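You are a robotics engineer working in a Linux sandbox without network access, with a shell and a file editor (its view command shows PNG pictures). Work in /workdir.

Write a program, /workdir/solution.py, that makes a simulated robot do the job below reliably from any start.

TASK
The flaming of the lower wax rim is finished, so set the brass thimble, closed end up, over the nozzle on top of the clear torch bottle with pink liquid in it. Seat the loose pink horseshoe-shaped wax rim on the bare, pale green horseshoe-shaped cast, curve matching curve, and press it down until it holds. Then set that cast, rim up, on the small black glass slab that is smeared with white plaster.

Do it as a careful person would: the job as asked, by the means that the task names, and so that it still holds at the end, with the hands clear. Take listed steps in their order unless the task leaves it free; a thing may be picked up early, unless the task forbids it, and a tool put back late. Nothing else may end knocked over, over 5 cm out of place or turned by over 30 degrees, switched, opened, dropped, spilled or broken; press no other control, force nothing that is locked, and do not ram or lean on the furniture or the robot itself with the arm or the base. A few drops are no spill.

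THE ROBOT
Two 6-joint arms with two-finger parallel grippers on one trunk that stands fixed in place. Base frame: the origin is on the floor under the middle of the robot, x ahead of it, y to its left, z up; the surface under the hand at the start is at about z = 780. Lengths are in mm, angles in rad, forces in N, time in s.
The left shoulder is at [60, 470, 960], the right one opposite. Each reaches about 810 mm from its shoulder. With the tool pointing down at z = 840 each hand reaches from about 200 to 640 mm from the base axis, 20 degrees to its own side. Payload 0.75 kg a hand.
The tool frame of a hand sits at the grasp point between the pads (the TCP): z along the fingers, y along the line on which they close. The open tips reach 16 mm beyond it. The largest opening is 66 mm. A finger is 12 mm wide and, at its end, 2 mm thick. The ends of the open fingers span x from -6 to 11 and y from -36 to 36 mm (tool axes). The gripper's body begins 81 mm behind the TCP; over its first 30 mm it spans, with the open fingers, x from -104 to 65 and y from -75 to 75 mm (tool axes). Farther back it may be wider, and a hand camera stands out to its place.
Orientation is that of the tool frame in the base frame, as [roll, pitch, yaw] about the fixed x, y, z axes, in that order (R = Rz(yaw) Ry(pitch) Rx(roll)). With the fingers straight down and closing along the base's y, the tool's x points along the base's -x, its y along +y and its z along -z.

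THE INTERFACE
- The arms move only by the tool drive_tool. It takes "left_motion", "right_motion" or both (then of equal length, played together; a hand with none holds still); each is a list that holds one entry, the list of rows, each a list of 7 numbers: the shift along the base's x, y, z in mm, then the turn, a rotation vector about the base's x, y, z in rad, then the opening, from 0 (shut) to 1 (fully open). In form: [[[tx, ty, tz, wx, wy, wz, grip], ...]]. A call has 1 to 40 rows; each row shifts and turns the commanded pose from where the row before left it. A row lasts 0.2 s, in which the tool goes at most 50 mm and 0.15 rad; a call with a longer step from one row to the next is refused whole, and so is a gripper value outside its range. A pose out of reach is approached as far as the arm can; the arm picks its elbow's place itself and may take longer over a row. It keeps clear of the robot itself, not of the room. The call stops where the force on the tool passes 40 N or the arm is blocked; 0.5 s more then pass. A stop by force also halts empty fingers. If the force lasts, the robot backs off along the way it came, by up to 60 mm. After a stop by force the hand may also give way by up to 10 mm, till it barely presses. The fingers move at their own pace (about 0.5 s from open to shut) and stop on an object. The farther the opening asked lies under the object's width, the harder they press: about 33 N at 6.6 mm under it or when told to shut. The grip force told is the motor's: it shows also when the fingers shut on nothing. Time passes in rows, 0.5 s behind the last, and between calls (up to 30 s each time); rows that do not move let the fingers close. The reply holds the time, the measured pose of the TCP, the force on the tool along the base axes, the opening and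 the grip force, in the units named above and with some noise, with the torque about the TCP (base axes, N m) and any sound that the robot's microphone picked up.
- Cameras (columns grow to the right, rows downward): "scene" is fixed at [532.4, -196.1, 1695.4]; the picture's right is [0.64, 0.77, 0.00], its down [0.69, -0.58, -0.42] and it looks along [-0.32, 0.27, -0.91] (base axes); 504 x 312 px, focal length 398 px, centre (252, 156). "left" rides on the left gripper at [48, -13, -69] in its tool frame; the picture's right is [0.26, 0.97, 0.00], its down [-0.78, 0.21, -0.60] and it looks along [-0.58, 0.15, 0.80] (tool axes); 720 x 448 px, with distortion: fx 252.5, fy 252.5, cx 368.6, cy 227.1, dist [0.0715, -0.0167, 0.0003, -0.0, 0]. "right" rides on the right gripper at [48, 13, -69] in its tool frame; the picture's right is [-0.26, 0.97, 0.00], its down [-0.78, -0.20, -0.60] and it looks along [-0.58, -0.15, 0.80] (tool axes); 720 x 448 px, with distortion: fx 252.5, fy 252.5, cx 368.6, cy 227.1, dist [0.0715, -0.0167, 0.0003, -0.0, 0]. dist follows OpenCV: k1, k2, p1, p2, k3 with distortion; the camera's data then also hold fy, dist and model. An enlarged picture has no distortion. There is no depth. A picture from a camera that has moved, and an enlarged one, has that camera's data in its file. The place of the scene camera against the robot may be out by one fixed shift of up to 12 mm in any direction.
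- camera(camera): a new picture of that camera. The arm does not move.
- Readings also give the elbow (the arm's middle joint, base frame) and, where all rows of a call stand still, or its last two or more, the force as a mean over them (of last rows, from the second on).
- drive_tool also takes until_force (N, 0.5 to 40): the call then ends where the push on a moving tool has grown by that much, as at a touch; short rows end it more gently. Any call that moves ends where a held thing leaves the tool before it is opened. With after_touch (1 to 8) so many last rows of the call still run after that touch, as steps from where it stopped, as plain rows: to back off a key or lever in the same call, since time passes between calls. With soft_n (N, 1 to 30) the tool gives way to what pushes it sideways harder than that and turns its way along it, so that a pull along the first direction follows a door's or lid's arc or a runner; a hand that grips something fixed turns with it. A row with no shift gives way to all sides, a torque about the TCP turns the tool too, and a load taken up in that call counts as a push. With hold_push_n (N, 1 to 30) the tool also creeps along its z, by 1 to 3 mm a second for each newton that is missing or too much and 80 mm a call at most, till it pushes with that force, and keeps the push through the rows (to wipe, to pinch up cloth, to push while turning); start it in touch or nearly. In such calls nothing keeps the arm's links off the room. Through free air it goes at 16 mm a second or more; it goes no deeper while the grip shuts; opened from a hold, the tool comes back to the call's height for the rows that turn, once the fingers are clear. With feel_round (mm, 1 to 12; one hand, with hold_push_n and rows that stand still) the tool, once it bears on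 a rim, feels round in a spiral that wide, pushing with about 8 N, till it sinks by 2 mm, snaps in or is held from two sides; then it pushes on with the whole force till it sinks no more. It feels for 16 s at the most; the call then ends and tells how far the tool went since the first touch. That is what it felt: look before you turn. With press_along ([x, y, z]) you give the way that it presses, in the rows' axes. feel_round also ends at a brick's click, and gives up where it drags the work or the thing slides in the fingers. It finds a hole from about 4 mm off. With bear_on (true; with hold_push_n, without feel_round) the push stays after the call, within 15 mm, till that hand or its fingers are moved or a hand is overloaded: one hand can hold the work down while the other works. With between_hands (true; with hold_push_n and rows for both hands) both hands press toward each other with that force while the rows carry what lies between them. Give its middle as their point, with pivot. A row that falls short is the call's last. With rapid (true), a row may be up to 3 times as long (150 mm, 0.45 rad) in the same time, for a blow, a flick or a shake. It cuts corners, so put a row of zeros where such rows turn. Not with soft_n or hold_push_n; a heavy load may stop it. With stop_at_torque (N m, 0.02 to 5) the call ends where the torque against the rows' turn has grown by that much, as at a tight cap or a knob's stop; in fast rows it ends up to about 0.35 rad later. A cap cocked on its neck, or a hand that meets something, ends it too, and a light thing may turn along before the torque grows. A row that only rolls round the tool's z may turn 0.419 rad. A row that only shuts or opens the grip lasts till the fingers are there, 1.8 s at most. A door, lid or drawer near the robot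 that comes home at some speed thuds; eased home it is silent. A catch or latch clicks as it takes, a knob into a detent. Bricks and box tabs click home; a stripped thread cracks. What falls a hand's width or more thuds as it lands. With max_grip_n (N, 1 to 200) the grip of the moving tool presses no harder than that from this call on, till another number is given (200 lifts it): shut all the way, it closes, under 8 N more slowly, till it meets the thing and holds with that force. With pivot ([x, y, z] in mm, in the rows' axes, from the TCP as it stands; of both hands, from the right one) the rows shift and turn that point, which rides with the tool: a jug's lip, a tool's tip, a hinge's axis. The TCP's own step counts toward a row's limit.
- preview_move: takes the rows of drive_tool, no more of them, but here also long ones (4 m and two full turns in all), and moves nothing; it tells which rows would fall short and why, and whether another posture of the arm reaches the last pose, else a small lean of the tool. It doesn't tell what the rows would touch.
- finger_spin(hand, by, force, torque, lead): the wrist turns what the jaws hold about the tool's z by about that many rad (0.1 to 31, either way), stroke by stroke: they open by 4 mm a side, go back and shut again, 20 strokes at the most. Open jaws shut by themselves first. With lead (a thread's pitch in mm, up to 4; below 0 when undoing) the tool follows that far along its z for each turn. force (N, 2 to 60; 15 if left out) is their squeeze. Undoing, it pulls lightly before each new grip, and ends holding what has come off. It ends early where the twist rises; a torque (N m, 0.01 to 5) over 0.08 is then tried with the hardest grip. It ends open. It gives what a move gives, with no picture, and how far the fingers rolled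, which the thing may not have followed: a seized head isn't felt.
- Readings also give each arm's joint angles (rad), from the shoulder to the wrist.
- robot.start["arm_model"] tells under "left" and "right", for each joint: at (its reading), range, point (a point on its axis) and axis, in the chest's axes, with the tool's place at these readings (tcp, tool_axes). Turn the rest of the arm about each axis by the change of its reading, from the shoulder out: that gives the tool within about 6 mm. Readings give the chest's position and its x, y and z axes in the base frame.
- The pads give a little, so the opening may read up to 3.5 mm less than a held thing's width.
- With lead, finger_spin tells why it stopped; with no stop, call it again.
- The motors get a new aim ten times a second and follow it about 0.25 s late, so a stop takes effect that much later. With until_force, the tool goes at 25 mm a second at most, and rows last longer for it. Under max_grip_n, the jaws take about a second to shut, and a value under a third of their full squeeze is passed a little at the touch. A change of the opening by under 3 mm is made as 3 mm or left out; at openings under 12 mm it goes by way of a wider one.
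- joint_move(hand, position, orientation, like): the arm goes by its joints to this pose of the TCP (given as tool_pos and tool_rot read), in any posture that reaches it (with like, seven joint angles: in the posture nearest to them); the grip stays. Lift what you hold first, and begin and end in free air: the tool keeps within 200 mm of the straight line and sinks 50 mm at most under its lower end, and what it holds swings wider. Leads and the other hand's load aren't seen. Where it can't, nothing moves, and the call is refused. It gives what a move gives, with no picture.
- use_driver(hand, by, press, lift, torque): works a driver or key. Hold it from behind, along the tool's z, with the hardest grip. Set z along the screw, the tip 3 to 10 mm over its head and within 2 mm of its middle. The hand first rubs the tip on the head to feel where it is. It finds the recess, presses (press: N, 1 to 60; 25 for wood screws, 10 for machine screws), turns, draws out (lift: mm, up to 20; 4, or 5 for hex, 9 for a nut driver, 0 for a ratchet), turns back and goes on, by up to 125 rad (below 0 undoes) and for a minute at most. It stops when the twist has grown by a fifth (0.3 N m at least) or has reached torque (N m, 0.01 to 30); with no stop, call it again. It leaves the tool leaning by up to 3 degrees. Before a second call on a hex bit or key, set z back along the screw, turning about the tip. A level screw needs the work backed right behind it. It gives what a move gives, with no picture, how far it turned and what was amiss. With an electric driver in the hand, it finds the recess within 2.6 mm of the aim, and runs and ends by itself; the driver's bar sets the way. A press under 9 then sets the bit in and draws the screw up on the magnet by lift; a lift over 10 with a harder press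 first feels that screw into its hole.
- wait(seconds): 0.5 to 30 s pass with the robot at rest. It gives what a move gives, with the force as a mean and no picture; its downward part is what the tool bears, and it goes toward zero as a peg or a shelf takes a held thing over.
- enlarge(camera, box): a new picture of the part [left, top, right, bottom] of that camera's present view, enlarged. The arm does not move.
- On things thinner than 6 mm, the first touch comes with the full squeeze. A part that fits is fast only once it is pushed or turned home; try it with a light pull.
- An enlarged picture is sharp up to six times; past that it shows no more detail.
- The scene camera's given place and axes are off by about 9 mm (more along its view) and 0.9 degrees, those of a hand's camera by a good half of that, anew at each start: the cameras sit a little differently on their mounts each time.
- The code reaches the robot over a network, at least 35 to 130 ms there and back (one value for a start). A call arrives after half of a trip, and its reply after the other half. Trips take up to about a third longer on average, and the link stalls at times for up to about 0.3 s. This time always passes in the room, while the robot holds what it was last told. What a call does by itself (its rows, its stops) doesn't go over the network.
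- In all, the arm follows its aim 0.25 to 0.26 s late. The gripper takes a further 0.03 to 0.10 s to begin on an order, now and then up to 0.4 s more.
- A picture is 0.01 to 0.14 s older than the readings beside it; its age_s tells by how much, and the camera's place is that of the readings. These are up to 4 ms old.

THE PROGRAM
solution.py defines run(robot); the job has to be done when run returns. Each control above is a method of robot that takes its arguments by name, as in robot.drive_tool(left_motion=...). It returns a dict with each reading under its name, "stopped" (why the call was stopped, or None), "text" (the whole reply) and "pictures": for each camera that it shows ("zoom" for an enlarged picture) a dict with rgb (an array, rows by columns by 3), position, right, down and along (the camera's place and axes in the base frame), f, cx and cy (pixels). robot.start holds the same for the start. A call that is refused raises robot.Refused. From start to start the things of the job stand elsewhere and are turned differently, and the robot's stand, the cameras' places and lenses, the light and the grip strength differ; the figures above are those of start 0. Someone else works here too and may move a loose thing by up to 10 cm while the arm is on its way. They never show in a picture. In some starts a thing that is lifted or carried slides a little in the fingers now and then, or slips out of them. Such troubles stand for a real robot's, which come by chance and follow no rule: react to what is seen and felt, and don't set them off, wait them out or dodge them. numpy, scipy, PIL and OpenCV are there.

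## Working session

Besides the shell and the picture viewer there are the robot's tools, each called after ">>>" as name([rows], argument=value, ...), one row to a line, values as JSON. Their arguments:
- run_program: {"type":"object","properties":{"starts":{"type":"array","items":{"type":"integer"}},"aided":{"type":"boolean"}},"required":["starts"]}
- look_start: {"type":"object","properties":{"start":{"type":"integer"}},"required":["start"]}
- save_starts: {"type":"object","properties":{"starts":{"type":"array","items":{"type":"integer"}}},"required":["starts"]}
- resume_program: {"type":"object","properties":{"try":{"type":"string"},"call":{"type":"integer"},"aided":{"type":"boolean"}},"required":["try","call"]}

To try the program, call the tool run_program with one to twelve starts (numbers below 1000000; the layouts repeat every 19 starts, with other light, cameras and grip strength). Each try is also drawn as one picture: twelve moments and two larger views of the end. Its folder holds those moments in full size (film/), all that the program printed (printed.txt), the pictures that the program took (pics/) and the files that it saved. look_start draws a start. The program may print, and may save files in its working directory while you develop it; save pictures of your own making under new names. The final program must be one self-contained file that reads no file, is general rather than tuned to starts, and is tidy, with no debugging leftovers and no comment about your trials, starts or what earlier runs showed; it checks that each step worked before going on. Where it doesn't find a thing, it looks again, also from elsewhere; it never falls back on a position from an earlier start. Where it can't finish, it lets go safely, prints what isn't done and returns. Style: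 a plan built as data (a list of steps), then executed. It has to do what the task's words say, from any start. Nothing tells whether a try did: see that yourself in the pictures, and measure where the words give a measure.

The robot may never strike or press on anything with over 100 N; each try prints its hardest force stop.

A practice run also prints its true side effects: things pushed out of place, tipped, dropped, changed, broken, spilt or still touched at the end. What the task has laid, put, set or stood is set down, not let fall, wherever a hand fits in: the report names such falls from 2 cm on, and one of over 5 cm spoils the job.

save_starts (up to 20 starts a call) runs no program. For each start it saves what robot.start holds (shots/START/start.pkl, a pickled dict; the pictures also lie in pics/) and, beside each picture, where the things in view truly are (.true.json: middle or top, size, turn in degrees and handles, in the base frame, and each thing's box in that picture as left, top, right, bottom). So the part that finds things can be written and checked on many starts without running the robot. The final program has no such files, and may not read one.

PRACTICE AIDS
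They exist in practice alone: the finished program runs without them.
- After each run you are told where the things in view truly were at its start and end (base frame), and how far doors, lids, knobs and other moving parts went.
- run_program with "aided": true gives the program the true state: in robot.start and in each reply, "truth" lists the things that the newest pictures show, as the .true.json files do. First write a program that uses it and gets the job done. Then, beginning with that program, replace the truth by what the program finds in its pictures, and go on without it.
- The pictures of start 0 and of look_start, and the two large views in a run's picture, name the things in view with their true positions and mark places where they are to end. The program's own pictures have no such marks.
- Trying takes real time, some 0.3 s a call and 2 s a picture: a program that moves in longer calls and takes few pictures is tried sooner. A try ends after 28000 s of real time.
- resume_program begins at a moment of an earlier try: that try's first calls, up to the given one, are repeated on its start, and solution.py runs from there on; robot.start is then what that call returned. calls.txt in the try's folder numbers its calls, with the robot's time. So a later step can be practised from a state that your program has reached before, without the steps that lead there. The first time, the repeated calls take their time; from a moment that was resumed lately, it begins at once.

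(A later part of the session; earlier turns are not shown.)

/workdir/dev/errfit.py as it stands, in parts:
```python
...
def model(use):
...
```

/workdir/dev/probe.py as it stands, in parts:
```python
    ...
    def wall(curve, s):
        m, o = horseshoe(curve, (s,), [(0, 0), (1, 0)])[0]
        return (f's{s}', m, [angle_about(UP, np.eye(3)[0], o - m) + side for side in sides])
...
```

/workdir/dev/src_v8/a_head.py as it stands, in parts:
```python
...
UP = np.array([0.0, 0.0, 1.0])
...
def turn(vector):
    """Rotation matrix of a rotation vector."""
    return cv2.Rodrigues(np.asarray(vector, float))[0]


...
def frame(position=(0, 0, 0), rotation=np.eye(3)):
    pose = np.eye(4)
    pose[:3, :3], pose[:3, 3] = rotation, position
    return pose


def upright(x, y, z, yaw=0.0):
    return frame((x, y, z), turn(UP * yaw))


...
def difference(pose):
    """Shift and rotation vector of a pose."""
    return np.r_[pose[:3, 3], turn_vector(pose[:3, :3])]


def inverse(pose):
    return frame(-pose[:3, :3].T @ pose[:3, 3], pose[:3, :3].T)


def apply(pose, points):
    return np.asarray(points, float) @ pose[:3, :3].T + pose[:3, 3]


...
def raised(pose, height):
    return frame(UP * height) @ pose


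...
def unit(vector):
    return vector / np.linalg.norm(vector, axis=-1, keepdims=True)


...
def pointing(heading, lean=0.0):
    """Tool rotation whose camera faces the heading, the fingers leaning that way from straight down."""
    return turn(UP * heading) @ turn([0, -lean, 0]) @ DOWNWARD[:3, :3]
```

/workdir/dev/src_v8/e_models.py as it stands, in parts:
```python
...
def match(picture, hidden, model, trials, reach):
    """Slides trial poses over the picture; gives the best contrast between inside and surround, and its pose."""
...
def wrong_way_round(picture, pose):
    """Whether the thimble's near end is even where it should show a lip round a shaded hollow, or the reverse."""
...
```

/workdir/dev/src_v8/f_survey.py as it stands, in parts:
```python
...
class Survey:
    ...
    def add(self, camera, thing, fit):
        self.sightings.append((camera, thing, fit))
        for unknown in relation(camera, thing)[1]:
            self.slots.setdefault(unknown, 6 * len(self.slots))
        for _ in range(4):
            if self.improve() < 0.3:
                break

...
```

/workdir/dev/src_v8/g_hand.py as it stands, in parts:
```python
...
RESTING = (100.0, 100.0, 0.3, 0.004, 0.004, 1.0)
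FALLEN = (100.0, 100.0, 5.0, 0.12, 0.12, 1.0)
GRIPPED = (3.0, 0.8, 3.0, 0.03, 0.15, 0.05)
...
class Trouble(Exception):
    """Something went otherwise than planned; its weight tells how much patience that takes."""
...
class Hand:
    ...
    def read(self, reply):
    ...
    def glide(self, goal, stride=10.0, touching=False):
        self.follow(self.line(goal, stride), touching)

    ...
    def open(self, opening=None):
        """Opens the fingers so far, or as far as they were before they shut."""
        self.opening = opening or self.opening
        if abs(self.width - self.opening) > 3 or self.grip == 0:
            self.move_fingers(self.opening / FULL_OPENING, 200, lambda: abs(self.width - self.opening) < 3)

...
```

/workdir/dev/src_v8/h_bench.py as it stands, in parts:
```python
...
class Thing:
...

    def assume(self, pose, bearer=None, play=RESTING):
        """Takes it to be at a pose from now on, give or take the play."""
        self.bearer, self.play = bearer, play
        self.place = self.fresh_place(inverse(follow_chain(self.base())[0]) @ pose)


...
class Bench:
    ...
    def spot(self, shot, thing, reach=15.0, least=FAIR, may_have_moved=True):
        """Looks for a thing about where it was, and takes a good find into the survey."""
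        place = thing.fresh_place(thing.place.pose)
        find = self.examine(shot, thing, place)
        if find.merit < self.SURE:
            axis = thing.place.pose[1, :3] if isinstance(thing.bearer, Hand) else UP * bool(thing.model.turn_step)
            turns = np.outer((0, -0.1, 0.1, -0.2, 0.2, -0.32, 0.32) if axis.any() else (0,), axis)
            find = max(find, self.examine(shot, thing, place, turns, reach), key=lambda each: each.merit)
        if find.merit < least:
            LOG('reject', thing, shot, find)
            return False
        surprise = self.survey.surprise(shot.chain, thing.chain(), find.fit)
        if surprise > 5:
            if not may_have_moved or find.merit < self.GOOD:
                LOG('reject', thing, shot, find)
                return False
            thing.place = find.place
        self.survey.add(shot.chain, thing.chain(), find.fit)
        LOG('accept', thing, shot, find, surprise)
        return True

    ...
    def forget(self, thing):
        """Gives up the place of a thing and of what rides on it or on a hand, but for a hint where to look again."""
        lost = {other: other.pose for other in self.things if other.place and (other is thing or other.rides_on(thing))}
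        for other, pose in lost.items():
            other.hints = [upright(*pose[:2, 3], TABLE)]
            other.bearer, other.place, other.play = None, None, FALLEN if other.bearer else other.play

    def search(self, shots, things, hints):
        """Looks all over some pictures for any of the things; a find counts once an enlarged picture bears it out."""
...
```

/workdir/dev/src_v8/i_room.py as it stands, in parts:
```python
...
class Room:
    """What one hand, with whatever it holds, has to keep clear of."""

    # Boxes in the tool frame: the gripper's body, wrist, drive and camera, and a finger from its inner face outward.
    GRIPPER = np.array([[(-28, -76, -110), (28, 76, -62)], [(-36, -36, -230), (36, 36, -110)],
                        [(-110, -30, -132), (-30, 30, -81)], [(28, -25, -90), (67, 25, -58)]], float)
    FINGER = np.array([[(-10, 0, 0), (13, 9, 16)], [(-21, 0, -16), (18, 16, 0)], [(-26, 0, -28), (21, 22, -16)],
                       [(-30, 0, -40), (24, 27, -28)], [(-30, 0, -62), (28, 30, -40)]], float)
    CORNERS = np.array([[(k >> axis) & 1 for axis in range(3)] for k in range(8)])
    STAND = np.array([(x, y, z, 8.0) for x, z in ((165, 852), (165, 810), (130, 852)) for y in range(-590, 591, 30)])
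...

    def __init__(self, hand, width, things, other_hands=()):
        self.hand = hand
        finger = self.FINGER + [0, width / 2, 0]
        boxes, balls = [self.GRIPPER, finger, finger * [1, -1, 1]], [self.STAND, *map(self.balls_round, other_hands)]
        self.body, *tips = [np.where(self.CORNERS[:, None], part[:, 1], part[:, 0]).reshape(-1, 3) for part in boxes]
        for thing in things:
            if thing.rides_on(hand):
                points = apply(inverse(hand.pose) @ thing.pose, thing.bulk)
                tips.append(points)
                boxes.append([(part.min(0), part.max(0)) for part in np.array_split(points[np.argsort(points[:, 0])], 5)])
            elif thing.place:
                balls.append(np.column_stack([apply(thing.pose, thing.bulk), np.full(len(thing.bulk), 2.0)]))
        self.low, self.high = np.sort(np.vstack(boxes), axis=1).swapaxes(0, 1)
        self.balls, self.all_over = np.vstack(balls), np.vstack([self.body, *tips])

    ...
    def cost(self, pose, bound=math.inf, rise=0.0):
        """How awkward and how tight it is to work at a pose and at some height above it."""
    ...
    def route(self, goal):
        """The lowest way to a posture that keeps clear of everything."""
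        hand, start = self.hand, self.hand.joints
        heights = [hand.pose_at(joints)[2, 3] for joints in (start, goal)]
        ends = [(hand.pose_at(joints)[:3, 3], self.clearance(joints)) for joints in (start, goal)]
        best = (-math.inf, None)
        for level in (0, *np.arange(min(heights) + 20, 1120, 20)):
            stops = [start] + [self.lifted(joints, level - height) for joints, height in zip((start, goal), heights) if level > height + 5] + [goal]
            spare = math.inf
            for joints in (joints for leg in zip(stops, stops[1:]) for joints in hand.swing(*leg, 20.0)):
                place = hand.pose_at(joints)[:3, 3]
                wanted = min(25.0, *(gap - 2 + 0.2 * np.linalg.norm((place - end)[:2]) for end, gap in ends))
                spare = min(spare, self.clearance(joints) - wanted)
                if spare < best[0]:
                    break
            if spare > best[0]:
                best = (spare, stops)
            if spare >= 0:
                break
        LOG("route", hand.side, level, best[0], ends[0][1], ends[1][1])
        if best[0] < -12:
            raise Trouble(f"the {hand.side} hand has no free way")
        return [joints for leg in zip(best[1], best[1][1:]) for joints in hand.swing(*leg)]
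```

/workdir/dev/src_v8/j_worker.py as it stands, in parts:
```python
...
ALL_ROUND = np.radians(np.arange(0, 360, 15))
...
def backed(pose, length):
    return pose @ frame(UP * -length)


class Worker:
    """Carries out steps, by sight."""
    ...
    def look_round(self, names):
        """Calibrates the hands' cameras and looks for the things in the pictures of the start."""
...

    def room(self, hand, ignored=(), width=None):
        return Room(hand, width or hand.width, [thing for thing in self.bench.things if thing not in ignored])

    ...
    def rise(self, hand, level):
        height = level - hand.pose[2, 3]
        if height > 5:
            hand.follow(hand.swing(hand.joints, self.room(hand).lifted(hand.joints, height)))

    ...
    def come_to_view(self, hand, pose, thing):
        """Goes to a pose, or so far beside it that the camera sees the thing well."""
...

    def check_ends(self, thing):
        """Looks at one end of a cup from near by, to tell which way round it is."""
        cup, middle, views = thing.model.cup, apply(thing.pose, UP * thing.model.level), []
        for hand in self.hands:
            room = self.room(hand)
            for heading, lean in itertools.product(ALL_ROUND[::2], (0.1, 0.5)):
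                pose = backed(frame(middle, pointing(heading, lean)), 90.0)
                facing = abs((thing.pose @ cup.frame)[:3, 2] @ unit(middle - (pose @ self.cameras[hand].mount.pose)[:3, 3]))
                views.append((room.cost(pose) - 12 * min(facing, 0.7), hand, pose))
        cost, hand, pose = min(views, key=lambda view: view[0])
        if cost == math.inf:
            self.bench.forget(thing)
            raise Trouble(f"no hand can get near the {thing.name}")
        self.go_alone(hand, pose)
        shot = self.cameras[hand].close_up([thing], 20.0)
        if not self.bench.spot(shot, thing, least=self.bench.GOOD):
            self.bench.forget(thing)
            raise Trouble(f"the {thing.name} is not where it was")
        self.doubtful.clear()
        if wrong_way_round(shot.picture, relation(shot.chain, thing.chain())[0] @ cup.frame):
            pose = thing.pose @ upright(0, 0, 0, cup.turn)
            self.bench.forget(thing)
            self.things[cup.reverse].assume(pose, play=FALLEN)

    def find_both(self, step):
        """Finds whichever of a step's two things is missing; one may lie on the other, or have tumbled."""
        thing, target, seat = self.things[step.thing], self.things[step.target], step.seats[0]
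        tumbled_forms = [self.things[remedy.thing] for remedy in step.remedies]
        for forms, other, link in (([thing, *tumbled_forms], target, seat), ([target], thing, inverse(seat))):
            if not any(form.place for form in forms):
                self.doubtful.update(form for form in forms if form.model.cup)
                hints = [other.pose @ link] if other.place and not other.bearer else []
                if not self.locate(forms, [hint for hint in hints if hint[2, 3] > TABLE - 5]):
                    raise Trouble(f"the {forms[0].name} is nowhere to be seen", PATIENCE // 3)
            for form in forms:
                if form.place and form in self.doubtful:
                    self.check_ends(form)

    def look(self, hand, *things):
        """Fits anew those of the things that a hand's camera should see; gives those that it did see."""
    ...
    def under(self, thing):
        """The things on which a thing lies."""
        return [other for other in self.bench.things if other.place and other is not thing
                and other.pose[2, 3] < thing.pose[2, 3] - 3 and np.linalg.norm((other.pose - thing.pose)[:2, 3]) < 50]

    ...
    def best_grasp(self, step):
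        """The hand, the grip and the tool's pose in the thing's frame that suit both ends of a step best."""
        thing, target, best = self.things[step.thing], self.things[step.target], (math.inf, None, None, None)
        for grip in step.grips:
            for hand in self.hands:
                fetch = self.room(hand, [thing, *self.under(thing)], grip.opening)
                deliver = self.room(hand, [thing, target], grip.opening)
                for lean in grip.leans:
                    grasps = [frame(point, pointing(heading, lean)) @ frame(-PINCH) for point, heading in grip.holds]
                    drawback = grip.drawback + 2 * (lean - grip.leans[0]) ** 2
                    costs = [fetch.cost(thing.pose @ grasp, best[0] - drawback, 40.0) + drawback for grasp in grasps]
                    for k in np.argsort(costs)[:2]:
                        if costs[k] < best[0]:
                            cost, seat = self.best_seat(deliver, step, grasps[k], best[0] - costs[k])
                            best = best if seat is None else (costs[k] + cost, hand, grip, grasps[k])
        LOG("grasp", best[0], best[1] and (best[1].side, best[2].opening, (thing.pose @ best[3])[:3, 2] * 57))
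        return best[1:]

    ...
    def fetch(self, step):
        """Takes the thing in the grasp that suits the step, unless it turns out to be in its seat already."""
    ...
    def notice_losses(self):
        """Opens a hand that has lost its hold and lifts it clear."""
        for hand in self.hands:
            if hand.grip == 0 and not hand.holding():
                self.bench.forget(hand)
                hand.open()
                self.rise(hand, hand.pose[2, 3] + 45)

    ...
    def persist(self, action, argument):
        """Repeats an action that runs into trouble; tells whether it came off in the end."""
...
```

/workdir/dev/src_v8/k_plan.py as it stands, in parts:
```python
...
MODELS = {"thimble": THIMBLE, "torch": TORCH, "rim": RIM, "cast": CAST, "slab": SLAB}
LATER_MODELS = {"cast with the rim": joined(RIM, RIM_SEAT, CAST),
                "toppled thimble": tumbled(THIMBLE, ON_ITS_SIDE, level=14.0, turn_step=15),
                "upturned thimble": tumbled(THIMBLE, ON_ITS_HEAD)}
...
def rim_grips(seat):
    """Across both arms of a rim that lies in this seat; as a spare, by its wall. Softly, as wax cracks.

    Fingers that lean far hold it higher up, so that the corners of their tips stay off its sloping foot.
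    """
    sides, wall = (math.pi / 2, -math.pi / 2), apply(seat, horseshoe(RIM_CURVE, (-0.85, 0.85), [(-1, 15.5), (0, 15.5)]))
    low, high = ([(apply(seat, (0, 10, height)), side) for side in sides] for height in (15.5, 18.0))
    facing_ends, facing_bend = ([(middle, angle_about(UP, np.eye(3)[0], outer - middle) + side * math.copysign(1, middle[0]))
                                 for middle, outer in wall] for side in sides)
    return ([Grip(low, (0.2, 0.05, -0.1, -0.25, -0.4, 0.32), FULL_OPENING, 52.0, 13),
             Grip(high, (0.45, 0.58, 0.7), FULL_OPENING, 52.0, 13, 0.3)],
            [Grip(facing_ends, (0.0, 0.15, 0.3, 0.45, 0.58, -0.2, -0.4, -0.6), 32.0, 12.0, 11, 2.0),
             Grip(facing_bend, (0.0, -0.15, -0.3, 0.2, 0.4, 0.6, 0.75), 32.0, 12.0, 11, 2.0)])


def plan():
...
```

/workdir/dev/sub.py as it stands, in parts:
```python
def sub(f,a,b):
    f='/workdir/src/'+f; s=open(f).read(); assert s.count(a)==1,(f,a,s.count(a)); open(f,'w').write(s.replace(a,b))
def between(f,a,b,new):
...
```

>>> run_program(starts=[116,117])

```text
start 116: the program ran to its end; ended at 666 s after 465 calls; force stops 0; side effects: none; picture: runs/038_start116/film.png
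truly, at the start (base frame, mm): tall snuffing thimble middle [437.0, 7.0, 797.0], turned 104.0 degrees; torch head middle [351.0, -140.0, 916.0], turned 95.0 degrees; lower jaw cast middle [334.0, 252.0, 791.0], turned 36.0 degrees; mixing slab middle [468.0, 109.0, 782.0], turned 80.0 degrees; alcohol torch middle [351.0, -140.0, 843.0], turned 95.0 degrees; plaster lump middle [449.0, 147.0, 789.0], turned 83.0 degrees; lower wax rim middle [344.0, 20.0, 790.0], turned -90.0 degrees; wax stick middle [679.0, 243.0, 785.0], turned -117.0 degrees; wax spatula middle [684.0, 280.0, 790.0], turned -130.0 degrees; cream note middle [737.0, 470.0, 1015.0], its own corners [[740.0, 502.0, 981.0], [736.0, 444.0, 971.0], [737.0, 436.0, 1051.0], [737.0, 497.0, 1053.0]], 9% lying open; wax stick middle [694.0, 239.0, 786.0], turned -120.0 degrees; spirit lamp middle [703.0, 364.0, 802.0], turned -90.0 degrees; hot rim plate middle [570.0, -134.0, 789.0], turned -87.0 degrees; brass filler cap middle [726.0, 341.0, 806.0], turned -90.0 degrees; kitchen timer middle [785.0, 85.0, 1065.0], turned -90.0 degrees; pliers handle middle [732.0, 249.0, 784.0], turned to 0.0 degrees (shut 0.0, open -22.0)
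truly, at the end (base frame, mm): tall snuffing thimble middle [437.0, 7.0, 797.0], turned 104.0 degrees; torch head middle [351.0, -140.0, 916.0], turned 95.0 degrees; lower jaw cast middle [334.0, 252.0, 791.0], turned 36.0 degrees; mixing slab middle [468.0, 109.0, 782.0], turned 80.0 degrees; lower wax rim middle [330.0, 125.0, 790.0], turned -87.0 degrees; plaster lump middle [449.0, 147.0, 789.0], turned 83.0 degrees; alcohol torch middle [351.0, -140.0, 843.0], turned 95.0 degrees; wax stick middle [679.0, 243.0, 785.0], turned -117.0 degrees; hot rim plate middle [570.0, -134.0, 789.0], turned -87.0 degrees; wax stick middle [694.0, 239.0, 786.0], turned -120.0 degrees; wax spatula middle [684.0, 280.0, 790.0], turned -130.0 degrees; wax scoop middle [732.0, 184.0, 783.0], turned 37.0 degrees; pliers handle middle [732.0, 249.0, 784.0], turned to 0.0 degrees (shut 0.0, open -22.0); red pen middle [746.0, 184.0, 784.0], turned 37.0 degrees; tooth box lid middle [757.0, 79.0, 793.0], turned to -0.0 degrees (shut 0.0, open 170.0); sponge middle [555.0, -350.0, 796.0]
truly, parts that move: pliers handle turns from 0 (shut) to -22 (open) degrees: 0 at the start, 0 to 0 on the way, 0 at the end; tooth box lid turns from 0 (shut) to 170 (open) degrees: -0 at the start, -0 to -0 on the way, -0 at the end
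 13 [-1.   6.5 12.5] 50.2 11.6 50.2 shut [1.3 0.2 0.3] creep [0.03, 0.03, -0.02] [-0.3  0.2  0.1]
W 10 13 [-0.7 10.3 13.9] 52.1 12.9 51.8 shut [0.9 0.6 0.2] creep [0.08, 0.0, 0.06] [-0.5  0.2  0.1]
W 14 13 [-0.7 14.1 13.6] 52.4 12.8 52.1 shut [0.9 0.2 0.2] creep [0.01, -0.06, 0.12] [-0.3  0.1  0. ]
W 17 13 [-0.9 16.8 12. ] 52.1 11.9 51.8 shut [ 1.1 -0.5  0.5] creep [0.0, -0.01, 0.09] [-0.1  0.1  0. ]
W 20 13 [-0.9 19.4 12.9] 52.1 12.6 51.8 shut [ 1.1 -0.3  0.5] creep [0.07, -0.12, 0.3] [ 0.  -0.  -0.1]
W 24 13 [ 0.5 24.9 14.3] 52.1 12.5 52.1 shut [-0.2 -0.2  0.8] creep [-0.0, -0.03, 0.07] [-0.1 -0.1  0. ]
W 6 15.5 [-0.7  5.1 14.7] 49.4 11.6 49.4 shut [1.1 0.6 0.7] creep [0.06, 0.12, -0.06] [-0.4  0.2  0.1]
W 10 15.5 [-1.  10.1 14.5] 51.3 12.4 51.3 shut [1.4 0.2 0.4] creep [0.02, 0.09, -0.14] [-0.3  0.2  0.1]
W 14 15.5 [ 0.5 14.1 15.4] 52.1 12.5 51.8 shut [-0.2 -0.3  0.7] creep [0.01, -0.02, 0.08] [-0.1  0.   0. ]
W 17 15.5 [ 0.6 17.  15.1] 51.8 12.7 51.6 shut [-0.2 -0.3  0.9] creep [0.02, -0.04, 0.16] [-0.1  0.  -0. ]
W 20 15.5 [ 0.1 19.7 14.9] 51.8 12.5 51.8 shut [0.1 0.3 0.4] creep [0.03, -0.03, 0.18] [-0.1  0.   0. ]
W 24 15.5 [ 0.  23.9 16.3] 51.6 12.5 51.6 shut [0.3 0.5 1.1] creep [-0.03, -0.01, 0.11] [-0.2 -0.1  0. ]
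W 6 18 [-0.1  4.9 18.8] 49.1 12.3 48.9 shut [ 0.5  1.3 -0. ] creep [0.13, 0.19, -0.11] [-0.5  0.3  0.1]
W 10 18 [-0.2  9.9 18.9] 51.0 11.6 51.0 shut [0.6 0.3 0.1] creep [0.06, 0.1, -0.08] [-0.4  0.2  0.1]
W 14 18 [-0.5 14.3 17.4] 51.8 12.4 51.6 shut [ 0.8 -0.1  0.5] creep [0.04, -0.06, 0.21] [-0.   0.1 -0.1]
W 17 18 [ 0.7 17.  17.8] 51.6 12.6 51.6 shut [-0.4 -0.2  1. ] creep [0.01, -0.05, 0.13] [-0. -0.  0.]
W 20 18 [ 0.  19.4 17. ] 51.6 12.7 51.6 shut [0.3 0.2 1.3] creep [0.04, -0.02, 0.2] [-0.   0.1  0. ]
W 24 18 [-0.9 24.6 18.1] 51.3 12.7 51.3 shut [1.3 0.5 0.9] creep [0.03, -0.02, 0.17] [-0.2  0.1 -0. ]
W 6 20.5 [-0.7  5.4 19.4] 48.9 12.2 48.9 shut [1.2 0.9 0. ] creep [0.03, -1.19, 2.46] [-15.9  -0.2  -0.1]
W 10 20.5 [ 1.  10.9 21.4] 51.3 12.6 51.3 shut [-0.4  0.1  0.6] creep [0.03, 0.03, -0.02] [-0.3  0.1  0. ]
W 14 20.5 [ 0.5 14.4 20.4] 51.6 12.5 51.6 shut [-0.2 -0.   0.8] creep [0.01, 0.04, -0.02] [-0.2  0.1  0.1]
W 17 20.5 [ 0.8 17.7 21.5] 51.6 12.8 51.6 shut [-0.5 -0.1  1.4] creep [-0.02, -0.05, 0.13] [ 0.  -0.1 -0. ]
W 20 20.5 [ 0.  19.5 19.6] 51.6 12.8 51.3 shut [ 0.4 -0.3  1.2] creep [-0.0, -1.43, -0.1] [-12.5  -0.1   0.9]
W 24 20.5 [-0.6 23.4 18.9] 51.3 12.0 51.3 shut [1.  0.4 0.6] creep [0.04, -0.05, 0.17] [-0.1  0.  -0. ]

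start 117: the program ran to its end; ended at 615 s after 419 calls; force stops 0; side effects: none; picture: runs/038_start117/film.png
truly, at the start (base frame, mm): tall snuffing thimble middle [314.0, -157.0, 797.0], turned -54.0 degrees; torch head middle [441.0, -11.0, 916.0], turned 86.0 degrees; lower jaw cast middle [347.0, 173.0, 791.0], turned -15.0 degrees; mixing slab middle [490.0, 117.0, 782.0], turned -38.0 degrees; alcohol torch middle [441.0, -11.0, 843.0], turned 86.0 degrees; lower wax rim middle [344.0, 20.0, 790.0], turned -90.0 degrees; plaster lump middle [532.0, 116.0, 789.0], turned -35.0 degrees; hot rim plate middle [570.0, -134.0, 789.0], turned -87.0 degrees
truly, at the end (base frame, mm): tall snuffing thimble middle [314.0, -157.0, 797.0], turned -54.0 degrees; torch head middle [441.0, -11.0, 916.0], turned 86.0 degrees; lower jaw cast middle [347.0, 173.0, 791.0], turned -15.0 degrees; mixing slab middle [490.0, 117.0, 782.0], turned -38.0 degrees; lower wax rim middle [321.0, 52.0, 790.0], turned -82.0 degrees; alcohol torch middle [441.0, -11.0, 843.0], turned 86.0 degrees; plaster lump middle [532.0, 116.0, 789.0], turned -35.0 degrees; hot rim plate middle [570.0, -134.0, 789.0], turned -87.0 degrees; wax stick middle [679.0, 243.0, 785.0], turned -117.0 degrees; wax stick middle [694.0, 239.0, 786.0], turned -120.0 degrees; sponge middle [555.0, -350.0, 796.0]; wax spatula middle [684.0, 280.0, 790.0], turned -130.0 degrees; wax scoop middle [732.0, 184.0, 783.0], turned 37.0 degrees; tooth box lid middle [757.0, 79.0, 793.0], turned to -0.0 degrees (shut 0.0, open 170.0); blue work cloth middle [739.0, -50.0, 786.0], its own corners [[640.0, 13.0, 783.0], [635.0, -134.0, 786.0], [818.0, -150.0, 781.0], [819.0, 9.0,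 785.0]], 95% lying open; tooth box middle [757.0, 79.0, 785.0], turned -164.0 degrees
truly, parts that move: tooth box lid turns from 0 (shut) to 170 (open) degrees: -0 at the start, -0 to -0 on the way, -0 at the end
W 6 13 [-0.7  6.  12.9] 50.0 10.6 49.7 shut [ 0.8 -0.1  0.5] creep [-0.03, -0.52, 0.56] [-3.3  0.4  0.1]
W 10 13 [-0.7  9.5 13.7] 51.8 12.0 51.8 shut [0.8 0.6 0.3] creep [-0.0, -0.05, -0.05] [-0.2  0.2 -0. ]
W 14 13 [-0.4 14.4 13. ] 52.9 12.1 52.9 shut [0.5 0.3 0.3] creep [0.01, -0.02, 0.01] [-0.1  0.  -0. ]
W 17 13 [-0.2 16.6 13.4] 52.9 11.6 52.9 shut [ 0.3 -0.9  0.3] creep [0.02, -0.02, 0.03] [-0.1  0.  -0. ]
W 20 13 [-0.7 19.8 13.1] 52.9 11.5 52.9 shut [0.9 0.8 0.5] creep [0.01, -0.02, 0.04] [ 0.  0. -0.]
W 24 13 [ 0.1 24.2 13.6] 52.9 11.7 52.9 shut [-0.   0.1  0.2] creep [-0.0, -0.02, 0.01] [-0.  0. -0.]
W 6 15.5 [ 0.3  5.8 16. ] 50.2 10.2 50.2 shut [-0.2 -0.1  0.4] creep [-0.01, -0.04, 0.01] [-0.1  0.1 -0.1]
W 10 15.5 [-0.1 10.1 15.1] 52.1 11.4 52.1 shut [0.1 0.4 0.4] creep [0.01, -0.02, -0.01] [-0.  0. -0.]
W 14 15.5 [-0.7 14.6 14.6] 52.7 12.7 52.7 shut [ 0.7  0.3 -0.1] creep [0.0, 0.01, 0.01] [-0.1  0.  -0. ]
W 17 15.5 [-0.6 16.2 14.5] 52.7 11.7 52.7 shut [0.7 0.3 0.6] creep [-0.02, -0.02, 0.01] [-0.  -0.  -0.1]
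W 20 15.5 [-0.3 20.6 15.6] 52.7 12.1 52.7 shut [ 0.3 -0.3 -0. ] creep [0.02, -0.01, 0.02] [-0.   0.1 -0. ]
W 24 15.5 [-0.4 23.7 14.5] 52.7 12.6 52.7 shut [ 0.5 -0.   0.8] creep [0.01, 0.01, 0.05] [ 0. -0. -0.]
W 6 18 [-0.3  5.7 17. ] 50.2 9.9 50.0 shut [0.3 0.3 0.3] creep [0.03, -0.02, 0.05] [-0.4  0.2  0. ]
W 10 18 [-0.8 10.8 18.5] 52.4 11.1 52.4 shut [0.8 0.2 0.2] creep [0.01, -0.04, 0.0] [-0.1  0.1 -0. ]
W 14 18 [-0.3 14.6 17.8] 52.9 12.1 52.9 shut [ 0.2 -0.8  0.1] creep [0.02, -0.02, 0.03] [ 0. -0. -0.]
W 17 18 [-0.4 17.  17.3] 52.7 11.8 52.7 shut [ 0.4  0.2 -0.1] creep [0.02, -0.0, 0.03] [-0.1 -0.  -0. ]
W 20 18 [-0.9 20.4 18. ] 52.7 11.4 52.7 shut [ 0.9 -0.2 -0.3] creep [0.04, -0.01, 0.03] [-0.   0.1 -0. ]
W 24 18 [ 0.4 24.8 16.8] 52.7 11.6 52.7 shut [-0.4 -0.4  0.7] creep [0.01, -0.01, 0.05] [ 0.  0. -0.]
W 6 20.5 [ 0.9  5.8 21.2] 50.5 10.4 50.5 shut [-0.7  0.8 -0. ] creep [0.01, -0.0, -0.06] [-0.2  0.   0. ]
W 10 20.5 [ 0.2  9.6 20.7] 52.1 11.5 51.8 shut [-0.   0.4  0.5] creep [0.02, -0.02, 0.01] [-0.3  0.1 -0. ]
W 14 20.5 [ 0.1 14.4 20.3] 52.7 12.0 52.7 shut [-0.1 -0.2 -0.1] creep [0.0, -0.02, 0.06] [-0.2 -0.  -0. ]
W 17 20.5 [-0.2 16.6 19.7] 52.7 12.7 52.7 shut [ 0.1  0.5 -1. ] creep [0.05, -0.02, 0.07] [ 0.   0.1 -0. ]
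W 20 20.5 [-0.8 20.6 21.3] 52.7 12.6 52.7 shut [ 0.8  0.5 -0.9] creep [0.02, -0.01, 0.06] [-0.  0. -0.]
W 24 20.5 [ 0.7 23.3 21.4] 52.9 12.5 52.7 shut [-0.8 -0.   0.9] creep [-0.02, -0.01, 0.05] [-0. -0. -0.]
```

```bash
cd /workdir && for d in runs/029_* runs/03[0-3]_*; do echo $d; grep "^T\|^[0-9-]" $d/printed.txt | head -24 | cut -c1-150; done
```

```text
runs/029_start117
0.6 13 TROUBLE the fingers missed the rim
0.6 9 ok 51.0 11.2 [2.2 0.3 0.2]
0.6 16 TROUBLE the fingers missed the rim
0.75 13 ok 52.9 12.5 [-0.1 -0.3 -0.1]
0.75 16 ok 59.9 10.7 [-0.3 -0.3  0.2]
0.35 9 ok 51.6 11.2 [ 1.  -0.2 -0.6]
0.35 13 ok 52.9 11.8 [-1.6 -0.   0.5]
0.2 6 ok 49.7 9.9 [-1.2 -0.2  0.3]
0.2 9 ok 52.4 12.3 [ 1.1  0.7 -1.3]
0.6 13 ok 52.7 12.5 [ 2.  -0.4 -1.2]
-0.4 9 ok 51.3 11.1 [-1.1 -0.3  0.5]
-0.4 13 ok 52.9 12.3 [-0.3 -0.2  0.5]
0.6 6 ok 50.5 10.3 [ 0.5  0.2 -0.3]
0.75 9 TROUBLE the fingers missed the rim
runs/029_start122
0.6 13 ok 53.0 11.4 [ 0.1 -0.7 -0.4]
0.6 9 TROUBLE the fingers missed the rim
0.6 16 ok 52.8 10.8 [-0.3  0.4  0.5]
0.75 13 TROUBLE the fingers missed the rim
0.75 16 ok 52.8 10.7 [-0.9 -0.1  0.5]
0.35 9 ok 51.8 10.9 [ 0.6 -0.2 -0.5]
0.35 13 ok 52.8 11.6 [ 1.2 -0.2 -1.5]
0.2 6 ok 49.0 10.8 [-1.7  0.2  1.2]
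0.2 9 ok 51.6 11.0 [-0.8  0.1  0.6]
0.6 13 ok 52.1 11.3 [-0.4  0.5  1.2]
-0.4 9 ok 51.4 12.1 [ 0.1 -0.4 -0.4]
-0.4 13 ok 52.8 11.5 [-0.6 -0.   0.4]
0.6 6 ok 49.9 10.6 [-0.5  0.3  0.6]
0.75 9 ok 52.1 10.9 [-0.2 -0.4  0.3]
runs/029_start124
0.6 13 ok 53.1 11.7 [-0.8  0.3  1.2]
0.6 9 ok 51.5 10.8 [-1.3  0.   1. ]
0.6 16 ok 52.8 10.9 [-1.4 -0.3 -0.5]
0.75 13 ok 53.1 12.4 [-1.3 -0.2 -1.1]
0.75 16 ok 59.8 11.7 [ 0.1 -0.1  0.1]
0.35 9 ok 51.5 11.0 [-1.  -0.2  0.8]
0.35 13 ok 53.1 11.9 [-0.4 -0.   0.1]
0.2 6 ok 49.9 13.0 [-1.2 -0.3  1.2]
0.2 9 ok 51.2 11.3 [-0.5  0.4  0.5]
0.6 13 ok 52.8 11.4 [ 0.7 -0.3 -0.6]
-0.4 9 ok 51.5 10.8 [-0.3  0.2  0.2]
-0.4 13 ok 52.5 12.2 [-0.6 -0.5  0.1]
0.6 6 ok 50.2 10.0 [-0.3 -0.1  0.3]
0.75 9 TROUBLE the fingers missed the rim
runs/030_start117
-0.4 9.5 n/a
-0.4 11.5 n/a
Traceback (most recent call last):
runs/030_start122
runs/030_start124
runs/031_start116
2 0.0 l 17.3 -1 -3 -1 -2 1 0 | 1 3 6
0 0.58 TROUBLE stopped in row 5 (left hand): the held thing left the tool; the commanded pose is now the measured one
1 0.6 r 10.5 -1 -2 1 1 0 0 | 1 -1 1
2 -0.15 l 16.7 0 -3 0 -2 1 1 | 1 1 1
0 -0.6 l 10.3 -1 -1 0 -1 0 -3 | 1 0 0
1 0.75 l 10.3 1 0 0 -1 -1 0 | -6 0 8
2 0.15 TROUBLE the rim is not where it was
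1 -0.3 TROUBLE the rim is not where it was
2 0.3 n/a
0 0.45 n/a
1 0.4 n/a
0 0.58 n/a
0 0.3 n/a
2 0.3 n/a
2 0.3 n/a
2 -0.3 n/a
runs/031_start122
1 0.75 r 10.6 -1 0 4 2 7 4 | 0 -1 -2
2 0.3 r 15.1 -2 -2 -1 -2 3 -1 | 0 3 -3
2 0.3 r 15.1 0 -2 -1 -1 4 -1 | 1 6 -2
0 0.58 l 10.3 0 0 0 0 1 -1 | 0 0 0
2 0.3 r 16.6 1 -2 -1 -1 1 -2 | 0 0 0
1 0.6 r 10.1 0 -3 0 -2 0 0 | 0 -1 -1
0 -0.6 r 10.3 0 -1 0 -1 -1 -2 | 0 -1 0
2 -0.15 l 15.1 -3 -2 0 -1 -2 6 | 0 0 1
2 0.15 l 15.4 2 -2 -1 -1 2 0 | 0 1 -1
0 0.3 l 10.3 0 0 0 0 0 -1 | 0 -1 0
1 0.4 l 10.6 0 -1 0 1 0 0 | 0 0 0
2 -0.3 r 17.5 -1 -4 -1 -3 2 3 | -1 0 0
0 0.45 r 10.1 0 0 0 0 0 1 | -3 2 10
0 0.58 r 10.3 0 -1 0 0 0 0 | 2 -2 1
1 -0.3 r 10.3 -1 0 0 0 1 -1 | 1 1 1
2 0.0 r 15.1 2 -2 -1 -1 1 -5 | 0 1 -1
runs/031_start124
2 0.3 l 16.3 -1 -2 -1 -1 -1 1 | -1 0 0
0 0.58 l 10.2 0 -1 0 0 0 2 | 5 -1 -11
1 -0.3 TROUBLE the left hand has lost its hold
0 0.45 l 10.2 1 0 4 3 -8 -4 | -2 -1 0
2 0.15 l 15.4 -2 -2 -1 -2 -1 5 | 0 1 1
1 0.75 l 9.9 1 0 0 -1 -1 0 | 0 -1 0
0 -0.6 l 10.6 1 -2 1 0 0 4 | 0 0 0
2 0.0 l 17.0 -1 -3 -1 -2 -2 4 | 0 0 0
2 -0.3 l 15.0 4 -3 -1 -3 -10 -4 | 0 18 0
0 0.58 TROUBLE stopped in row 4 (left hand): the held thing left the tool; the commanded pose is now the measured one
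1 0.4 TROUBLE stopped in row 3 (left hand): the held thing left the tool; the commanded pose is now the measured one
2 0.3 l 16.0 2 -3 -1 -2 3 -3 | 0 0 0
0 0.3 l 10.6 0 -1 0 0 0 1 | 0 0 0
2 -0.15 l 15.7 -2 -2 -1 -1 0 4 | 0 1 0
2 0.3 l 16.6 -2 -3 -2 -2 -1 4 | -1 0 0
1 0.6 l 10.2 1 -2 0 0 0 1 | 0 -1 0
runs/032_start122
0 ok
1 ok
2 ok
3 [(66.0, 0.0), (59.0, 0.0), (55.9, 0.0), (52.1, 0.0), (48.0, 0.1), (44.2, 0.3), (40.1, 0.1)]
4 [(65.5, 0.0), (61.7, 0.0), (57.6, 0.0), (50.6, 0.1), (47.8, 0.2), (43.7, 0.1), (39.6, 0.0)]
runs/033_start116
T (0.7, 10, 18) 1/52 0/52 1/52 1/52 1/52 0/52 0/52 0/52
T (0.7, 15, 18) 0/52 0/52 0/52 1/52 1/52 1/52 0/52 0/52
T (0.7, 15, 15) 0/60 1/60 0/60 X X 0/60 1/59 X
T (0.7, 10, 15) 0/59 X X X 2/58 -1/59 0/59 1/58
runs/033_start117
T (0.7, 10, 18) 0/53 0/52 0/52 0/53 0/53 0/52 0/53 0/52
T (0.7, 15, 18) 0/53 0/53 0/53 0/53 0/53 0/53 0/53 0/53
T (0.7, 15, 15) X 0/53 0/53 X X 0/53 -1/53 X
T (0.7, 10, 15) X 0/52 X X -1/53 X X X
runs/033_start122
T (0.7, 10, 18) -1/53 0/52 0/53 0/52 1/52 0/53 0/52 0/53
T (0.7, 15, 18) -1/53 0/53 0/53 0/53 -1/53 0/53 0/53 -1/53
T (0.7, 15, 15) 0/53 0/53 0/53 0/53 X -1/53 0/56 -1/53
T (0.7, 10, 15) 0/52 X -1/52 X 1/52 0/52 0/52 -1/53
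runs/033_start124
T (0.7, 10, 18) 0/53 -1/53 0/52 0/52 -1/53 0/53 0/53 0/53
T (0.7, 15, 18) -1/53 0/53 0/53 0/53 0/53 0/53 0/53 0/53
T (0.7, 15, 15) X 1/53 -1/53 0/53 X -1/53 0/53 0/53
T (0.7, 10, 15) 20/41 0/53 0/52 0/52 0/52 X 0/52 X
```

```bash
cd /workdir && python3 - <<'E'
import glob,re,numpy as np
np.set_printoptions(precision=1,suppress=True,linewidth=200)
Z={}
for d in sorted(glob.glob('runs/03[457]_*')):
    L=open(d+'/dev.txt').read().split('\n')
    for i,l in enumerate(L):
        m=re.match(r'\[\d+\] view (slab|cast) \[',l)
        if m:
            for x in L[i+1:i+10]:
                if 'STOP' in x: break
                a=re.search(r'accept v\d+ (rim|cast with the rim) \w+ merit.* sur (\S+) at \[(.*?)\].* rel',x)
                if a:
                    if float(a[2])<10: Z.setdefault(m[1],[]).append(float(a[3].split()[2])-(780+34+10.5+(13 if m[1]=='cast' else 5)))
                    break
for k,v in Z.items(): print(k,np.sort(v))
E
```

```text
cast [-0.9 -0.9 -0.2 -0.1  0.   0.   0.4  0.4  0.9  1.   1.   1.3  1.6  1.9  2.1  2.4  3.2  3.4  3.9  4.2  4.2  4.6  4.7  4.9  5.   5.2  5.5  5.9  6.1  6.6]
slab [-13.1 -12.5 -11.9  -9.7  -9.6  -9.2  -8.8  -8.8  -8.3  -8.1  -8.   -7.9  -7.8  -7.1  -6.9  -6.7  -5.7  -5.2  -4.7  -4.7  -4.3  -4.2  -3.5  -3.4  -3.4  -2.2  -2.   -1.3  -1.2  -1.    0.1   2.    2.1]
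```

```bash
cd /workdir && cat dev/drop.py; cat dev/rel.py; cat dev/sum.py
```

```text
# dev only: opens the fingers once while the thimble is carried, to try the recovery
FS = dict(n=0, done=False, w=None)
_take, _follow = Worker.take, Hand.follow
def take(self, hand, thing, *a):
    _take(self, hand, thing, *a); FS.update(n=0, w=self)
def follow(self, path, touching=False):
    FS['n'] += self.grip == 0
    if not FS['done'] and self.grip == 0 and FS['n'] == 2:
        FS['done'] = True; rng = np.random.default_rng(int(abs(self.robot.start['left_tool_pos'][2] * 10)))
        k = int(rng.integers(3, 9)); cmd = [j - self.bias for j in path[:k + 3]]; grips = [0.0] * k + [0.7] * 3
        rows, last = [], self.aim
        for c, g in zip(cmd, grips):
            a = self.kinematics.forward(c); rows.append([float(v) for v in np.r_[(a[:3, 3] - last[:3, 3]).clip(-34, 34), turn_vector(a[:3, :3] @ last[:3, :3].T).clip(-.085, .085), g]]); last = frame(last[:3, 3] + rows[-1][:3], turn(rows[-1][3:6]) @ last[:3, :3])
        self.read(self.robot.drive_tool(**{self.side + '_motion': [rows]}, max_grip_n=200)); self.aim = self.told if self.reply['stopped'] else last
        LOG('TEXT', 'FAULT', k, self.pose[:3, 3])
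        raise Trouble('injected')
    _follow(self, path, touching)
Worker.take, Hand.follow = take, follow
_plan = plan
plan = lambda: _plan()[:1]
import sys,glob,re,numpy as np
for d in sorted(sum([glob.glob(f'/workdir/runs/{a}*') for a in sys.argv[1:]],[]),key=lambda d:(d.split('_')[0],int(d.split('start')[1]))):
    out=[];cur=None
    for l in open(d+'/dev.txt'):
        l=re.sub(' +',' ',l)
        if ' width ' in l: cur=[]; out.append((l.split()[2],cur))
        if 'left the tool' in l and 'STOP' in l and cur is not None: cur.append('SLIP'); cur=None
        if 'touch 0' in l: cur=None
        m=re.search(r'accept v\d+ (.*) (left|right) merit .* rel \[(.*?)\] miss \[(.*?)\]',l)
        if m and cur is not None: cur.append((m[1],np.array(m[3].split(),float),np.array(m[4].split(),float)))
    s=''
    for w,c in out:
        v=[x for x in c if x!='SLIP']
        if v: s+=f' | {v[0][0][:4]} w{w} z {v[0][1][2]:.0f} d{np.round(v[-1][1]-v[0][1]).astype(int)}'.replace('  ',' ')+(' SLIP' if 'SLIP' in [x for x in c if isinstance(x,str)] else '')
    print(d.split('/')[-1],s)
import sys,glob,pickle,re,numpy as np
for d in sorted(glob.glob(f'/workdir/runs/{sys.argv[1]}*'),key=lambda d:(d.split('_')[0],int(d.split('start')[1]))):
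    t=open(d+'/dev.txt').read().splitlines(); out=[]
    for l in t:
        l=re.sub(' +',' ',l)
        if re.search('TROUBLE|STOP|TEXT',l): out.append(l.replace('TROUBLE','T:').replace("TEXT ['heard: snap']",'SNAP')[:110])
        m=re.search(r'accept (v\d+) (.*) (left|right|scene) merit (\S+).* sur (\S+)',l)
        if m and float(m[5])>5: out.append(f'{l.split()[0]}{m[1]} {m[2]} sur {float(m[5]):.0f}')
        if m and float(m[4])<.68: out.append(f'{l.split()[0]}{m[1]} {m[2]} merit {m[4]}')
        m=re.search(r'^\[(\d+)\] reject (v\d+) (.*) (left|right|scene) merit (\S+)',l)
        if m and int(m[1])>5 : out.append(f'[{m[1]}]{m[2]} rej {m[3]} {m[4]} {m[5]}')
        m=re.search(r'press (\d+)',l)
        if m and int(m[1])>5: out.append('press'+m[1])
        m=re.search(r'touch ([69])',l)
        if m: out.append(l.split()[0]+'touch'+m[1])
        m=re.search(r'route (\w+) \S+ (-\S+)',l)
        if m: out.append(l.split()[0]+'route'+m[2])
        if 'grasp inf' in l: out.append('relay')
    print(d.split('/')[-1],'; '.join(out).replace('  ',' '))
```

```bash
cd /workdir/dev && python3 - <<'E'
from sub import *
sub('k_plan.py','''    """Across both arms of a rim that lies in this seat; as a spare, by its wall. Softly, as wax cracks.

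    Fingers that lean far hold it higher up, so that the corners of their tips stay off its sloping foot.
''','''    """Across both arms of a rim that lies in this seat; as a spare, by its wall. Softly, as wax cracks.

    The pads cover its widest place, since its taper would push it out of them. Fingers that lean far hold it
    higher up, so that the corners of their tips stay off its sloping foot.
''')
sub('k_plan.py','apply(seat, (0, 10, height))','apply(seat, (0, 18, height))')
sub('h_bench.py','''    def assume(self, pose, bearer=None, play=RESTING):''','''    def loose_axes(self):
        """The axes about which it may have turned: the line between the pads, the vertical or, after a fall, any."""
        if isinstance(self.bearer, Hand):
            return [self.place.pose[1, :3]]
        level = [turn(UP * angle)[0] for angle in np.radians((0, 45, 90, 135)) if self.play is FALLEN]
        return [UP, *level] if self.model.turn_step else []

    def assume(self, pose, bearer=None, play=RESTING):''')
sub('h_bench.py','''            axis = thing.place.pose[1, :3] if isinstance(thing.bearer, Hand) else UP * bool(thing.model.turn_step)
            turns = np.outer((0, -0.1, 0.1, -0.2, 0.2, -0.32, 0.32) if axis.any() else (0,), axis)
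''','''            turns = [UP * 0] + [axis * angle * sign for axis in thing.loose_axes() for angle in (0.1, 0.2, 0.33, 0.5) for sign in (-1, 1)]
''')
sub('g_hand.py','FALLEN = (100.0, 100.0, 5.0, 0.12, 0.12, 1.0)','FALLEN = (100.0, 100.0, 6.0, 0.16, 0.16, 1.0)')
sub('i_room.py','''    """What one hand, with whatever it holds, has to keep clear of."""''','''    """What one hand, with whatever it holds, has to keep clear of; some things it may all but brush."""''')
sub('i_room.py','def __init__(self, hand, width, things, other_hands=()):','def __init__(self, hand, width, things, other_hands=(), brushed=()):')
sub('i_room.py','''                balls.append(np.column_stack([apply(thing.pose, thing.bulk), np.full(len(thing.bulk), 2.0)]))''','''                radius = -5.0 if thing in brushed else 2.0
                balls.append(np.column_stack([apply(thing.pose, thing.bulk), np.full(len(thing.bulk), radius)]))''')
sub('i_room.py','np.arange(min(heights) + 20, 1120, 20)','np.arange(min(heights) + 10, 1120, 10)')
sub('i_room.py','if level > height + 5]','if level > height + 2]')
sub('j_worker.py','''    def room(self, hand, ignored=(), width=None):
        return Room(hand, width or hand.width, [thing for thing in self.bench.things if thing not in ignored])''','''    def room(self, hand, ignored=(), width=None, brushed=()):
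        return Room(hand, width or hand.width, [thing for thing in self.bench.things if thing not in ignored], (), brushed)''')
sub('j_worker.py','fetch = self.room(hand, [thing, *self.under(thing)], grip.opening)','fetch = self.room(hand, [thing], grip.opening, self.under(thing))')
between('j_worker.py','    def check_ends(self, thing):','        cost, hand, pose = min(views','''    def inspect(self, thing):
        """Looks from near by how a thing lies; at a cup's end, to tell which way round it is."""
        cup, middle, views = thing.model.cup, apply(thing.pose, UP * thing.model.level), []
        for hand in self.hands:
            room = self.room(hand)
            for heading, lean in itertools.product(ALL_ROUND[::2], (0.1, 0.5)):
                pose = backed(frame(middle, pointing(heading, lean)), 90.0)
                sight = unit(middle - (pose @ self.cameras[hand].mount.pose)[:3, 3])
                facing = abs(sight @ ((thing.pose @ cup.frame)[:3, 2] if cup else UP))
                views.append((room.cost(pose) - 12 * min(facing, 0.7), hand, pose))
''')
sub('j_worker.py','''        if wrong_way_round(shot''','''        if cup and wrong_way_round(shot''')
sub('j_worker.py','self.doubtful.update(form for form in forms if form.model.cup)','self.doubtful.update(form for form in forms if form.model.cup or form.play is FALLEN)')
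sub('j_worker.py','self.check_ends(form)','self.inspect(form)')
E
cat > /workdir/dev/aslant.py <<'E'

# dev only: lays the rim askew on the cast and lets the program take it again
def run(robot):
    steps, w = plan(), Worker(robot, {**MODELS, **LATER_MODELS})
    w.look_round(MODELS); rim, cast = w.things['rim'], w.things['cast']
    rng = np.random.default_rng(int(abs(robot.start['left_tool_pos'][2] * 10)))
    def get(_):
        w.notice_losses(); w.find_both(steps[1]); print(' found', difference(inverse(cast.pose) @ rim.pose) * [1, 1, 1, 57, 57, 57])
        if rim.bearer not in w.hands: w.fetch(steps[1])
    def lay(_):
        hand = rim.bearer
        a = rng.uniform(0, 6.3); seat = upright(*(rng.uniform(10, 40) * np.array([np.cos(a), np.sin(a)])), 13, rng.uniform(-.6, .6))
        goal = raised(cast.pose @ seat @ inverse(rim.place.pose), 12)
        if goal[0, 3] < cast.pose[0, 3] - 5 or w.room(hand, [cast]).cost(goal) > 10: raise Trouble('other seat', 0.2)
        w.come_to_view(hand, raised(goal, 22), cast); w.look(hand, rim, cast); hand.glide(goal); hand.open(); w.bench.forget(hand); w.rise(hand, hand.pose[2, 3] + 45)
    for k in range(5):
        if not w.persist(get, None): print('FAILED'); return
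        print('TAKEN', k, rim.bearer.side, rim.bearer.width)
        if k == 4: break
        w.persist(lay, None)
    w.done.add(steps[0].words); print(w.persist(w.advance, steps))
E
cd /workdir; bash dev/mk.sh dev/aslant.py
```

```text
(no output)
```

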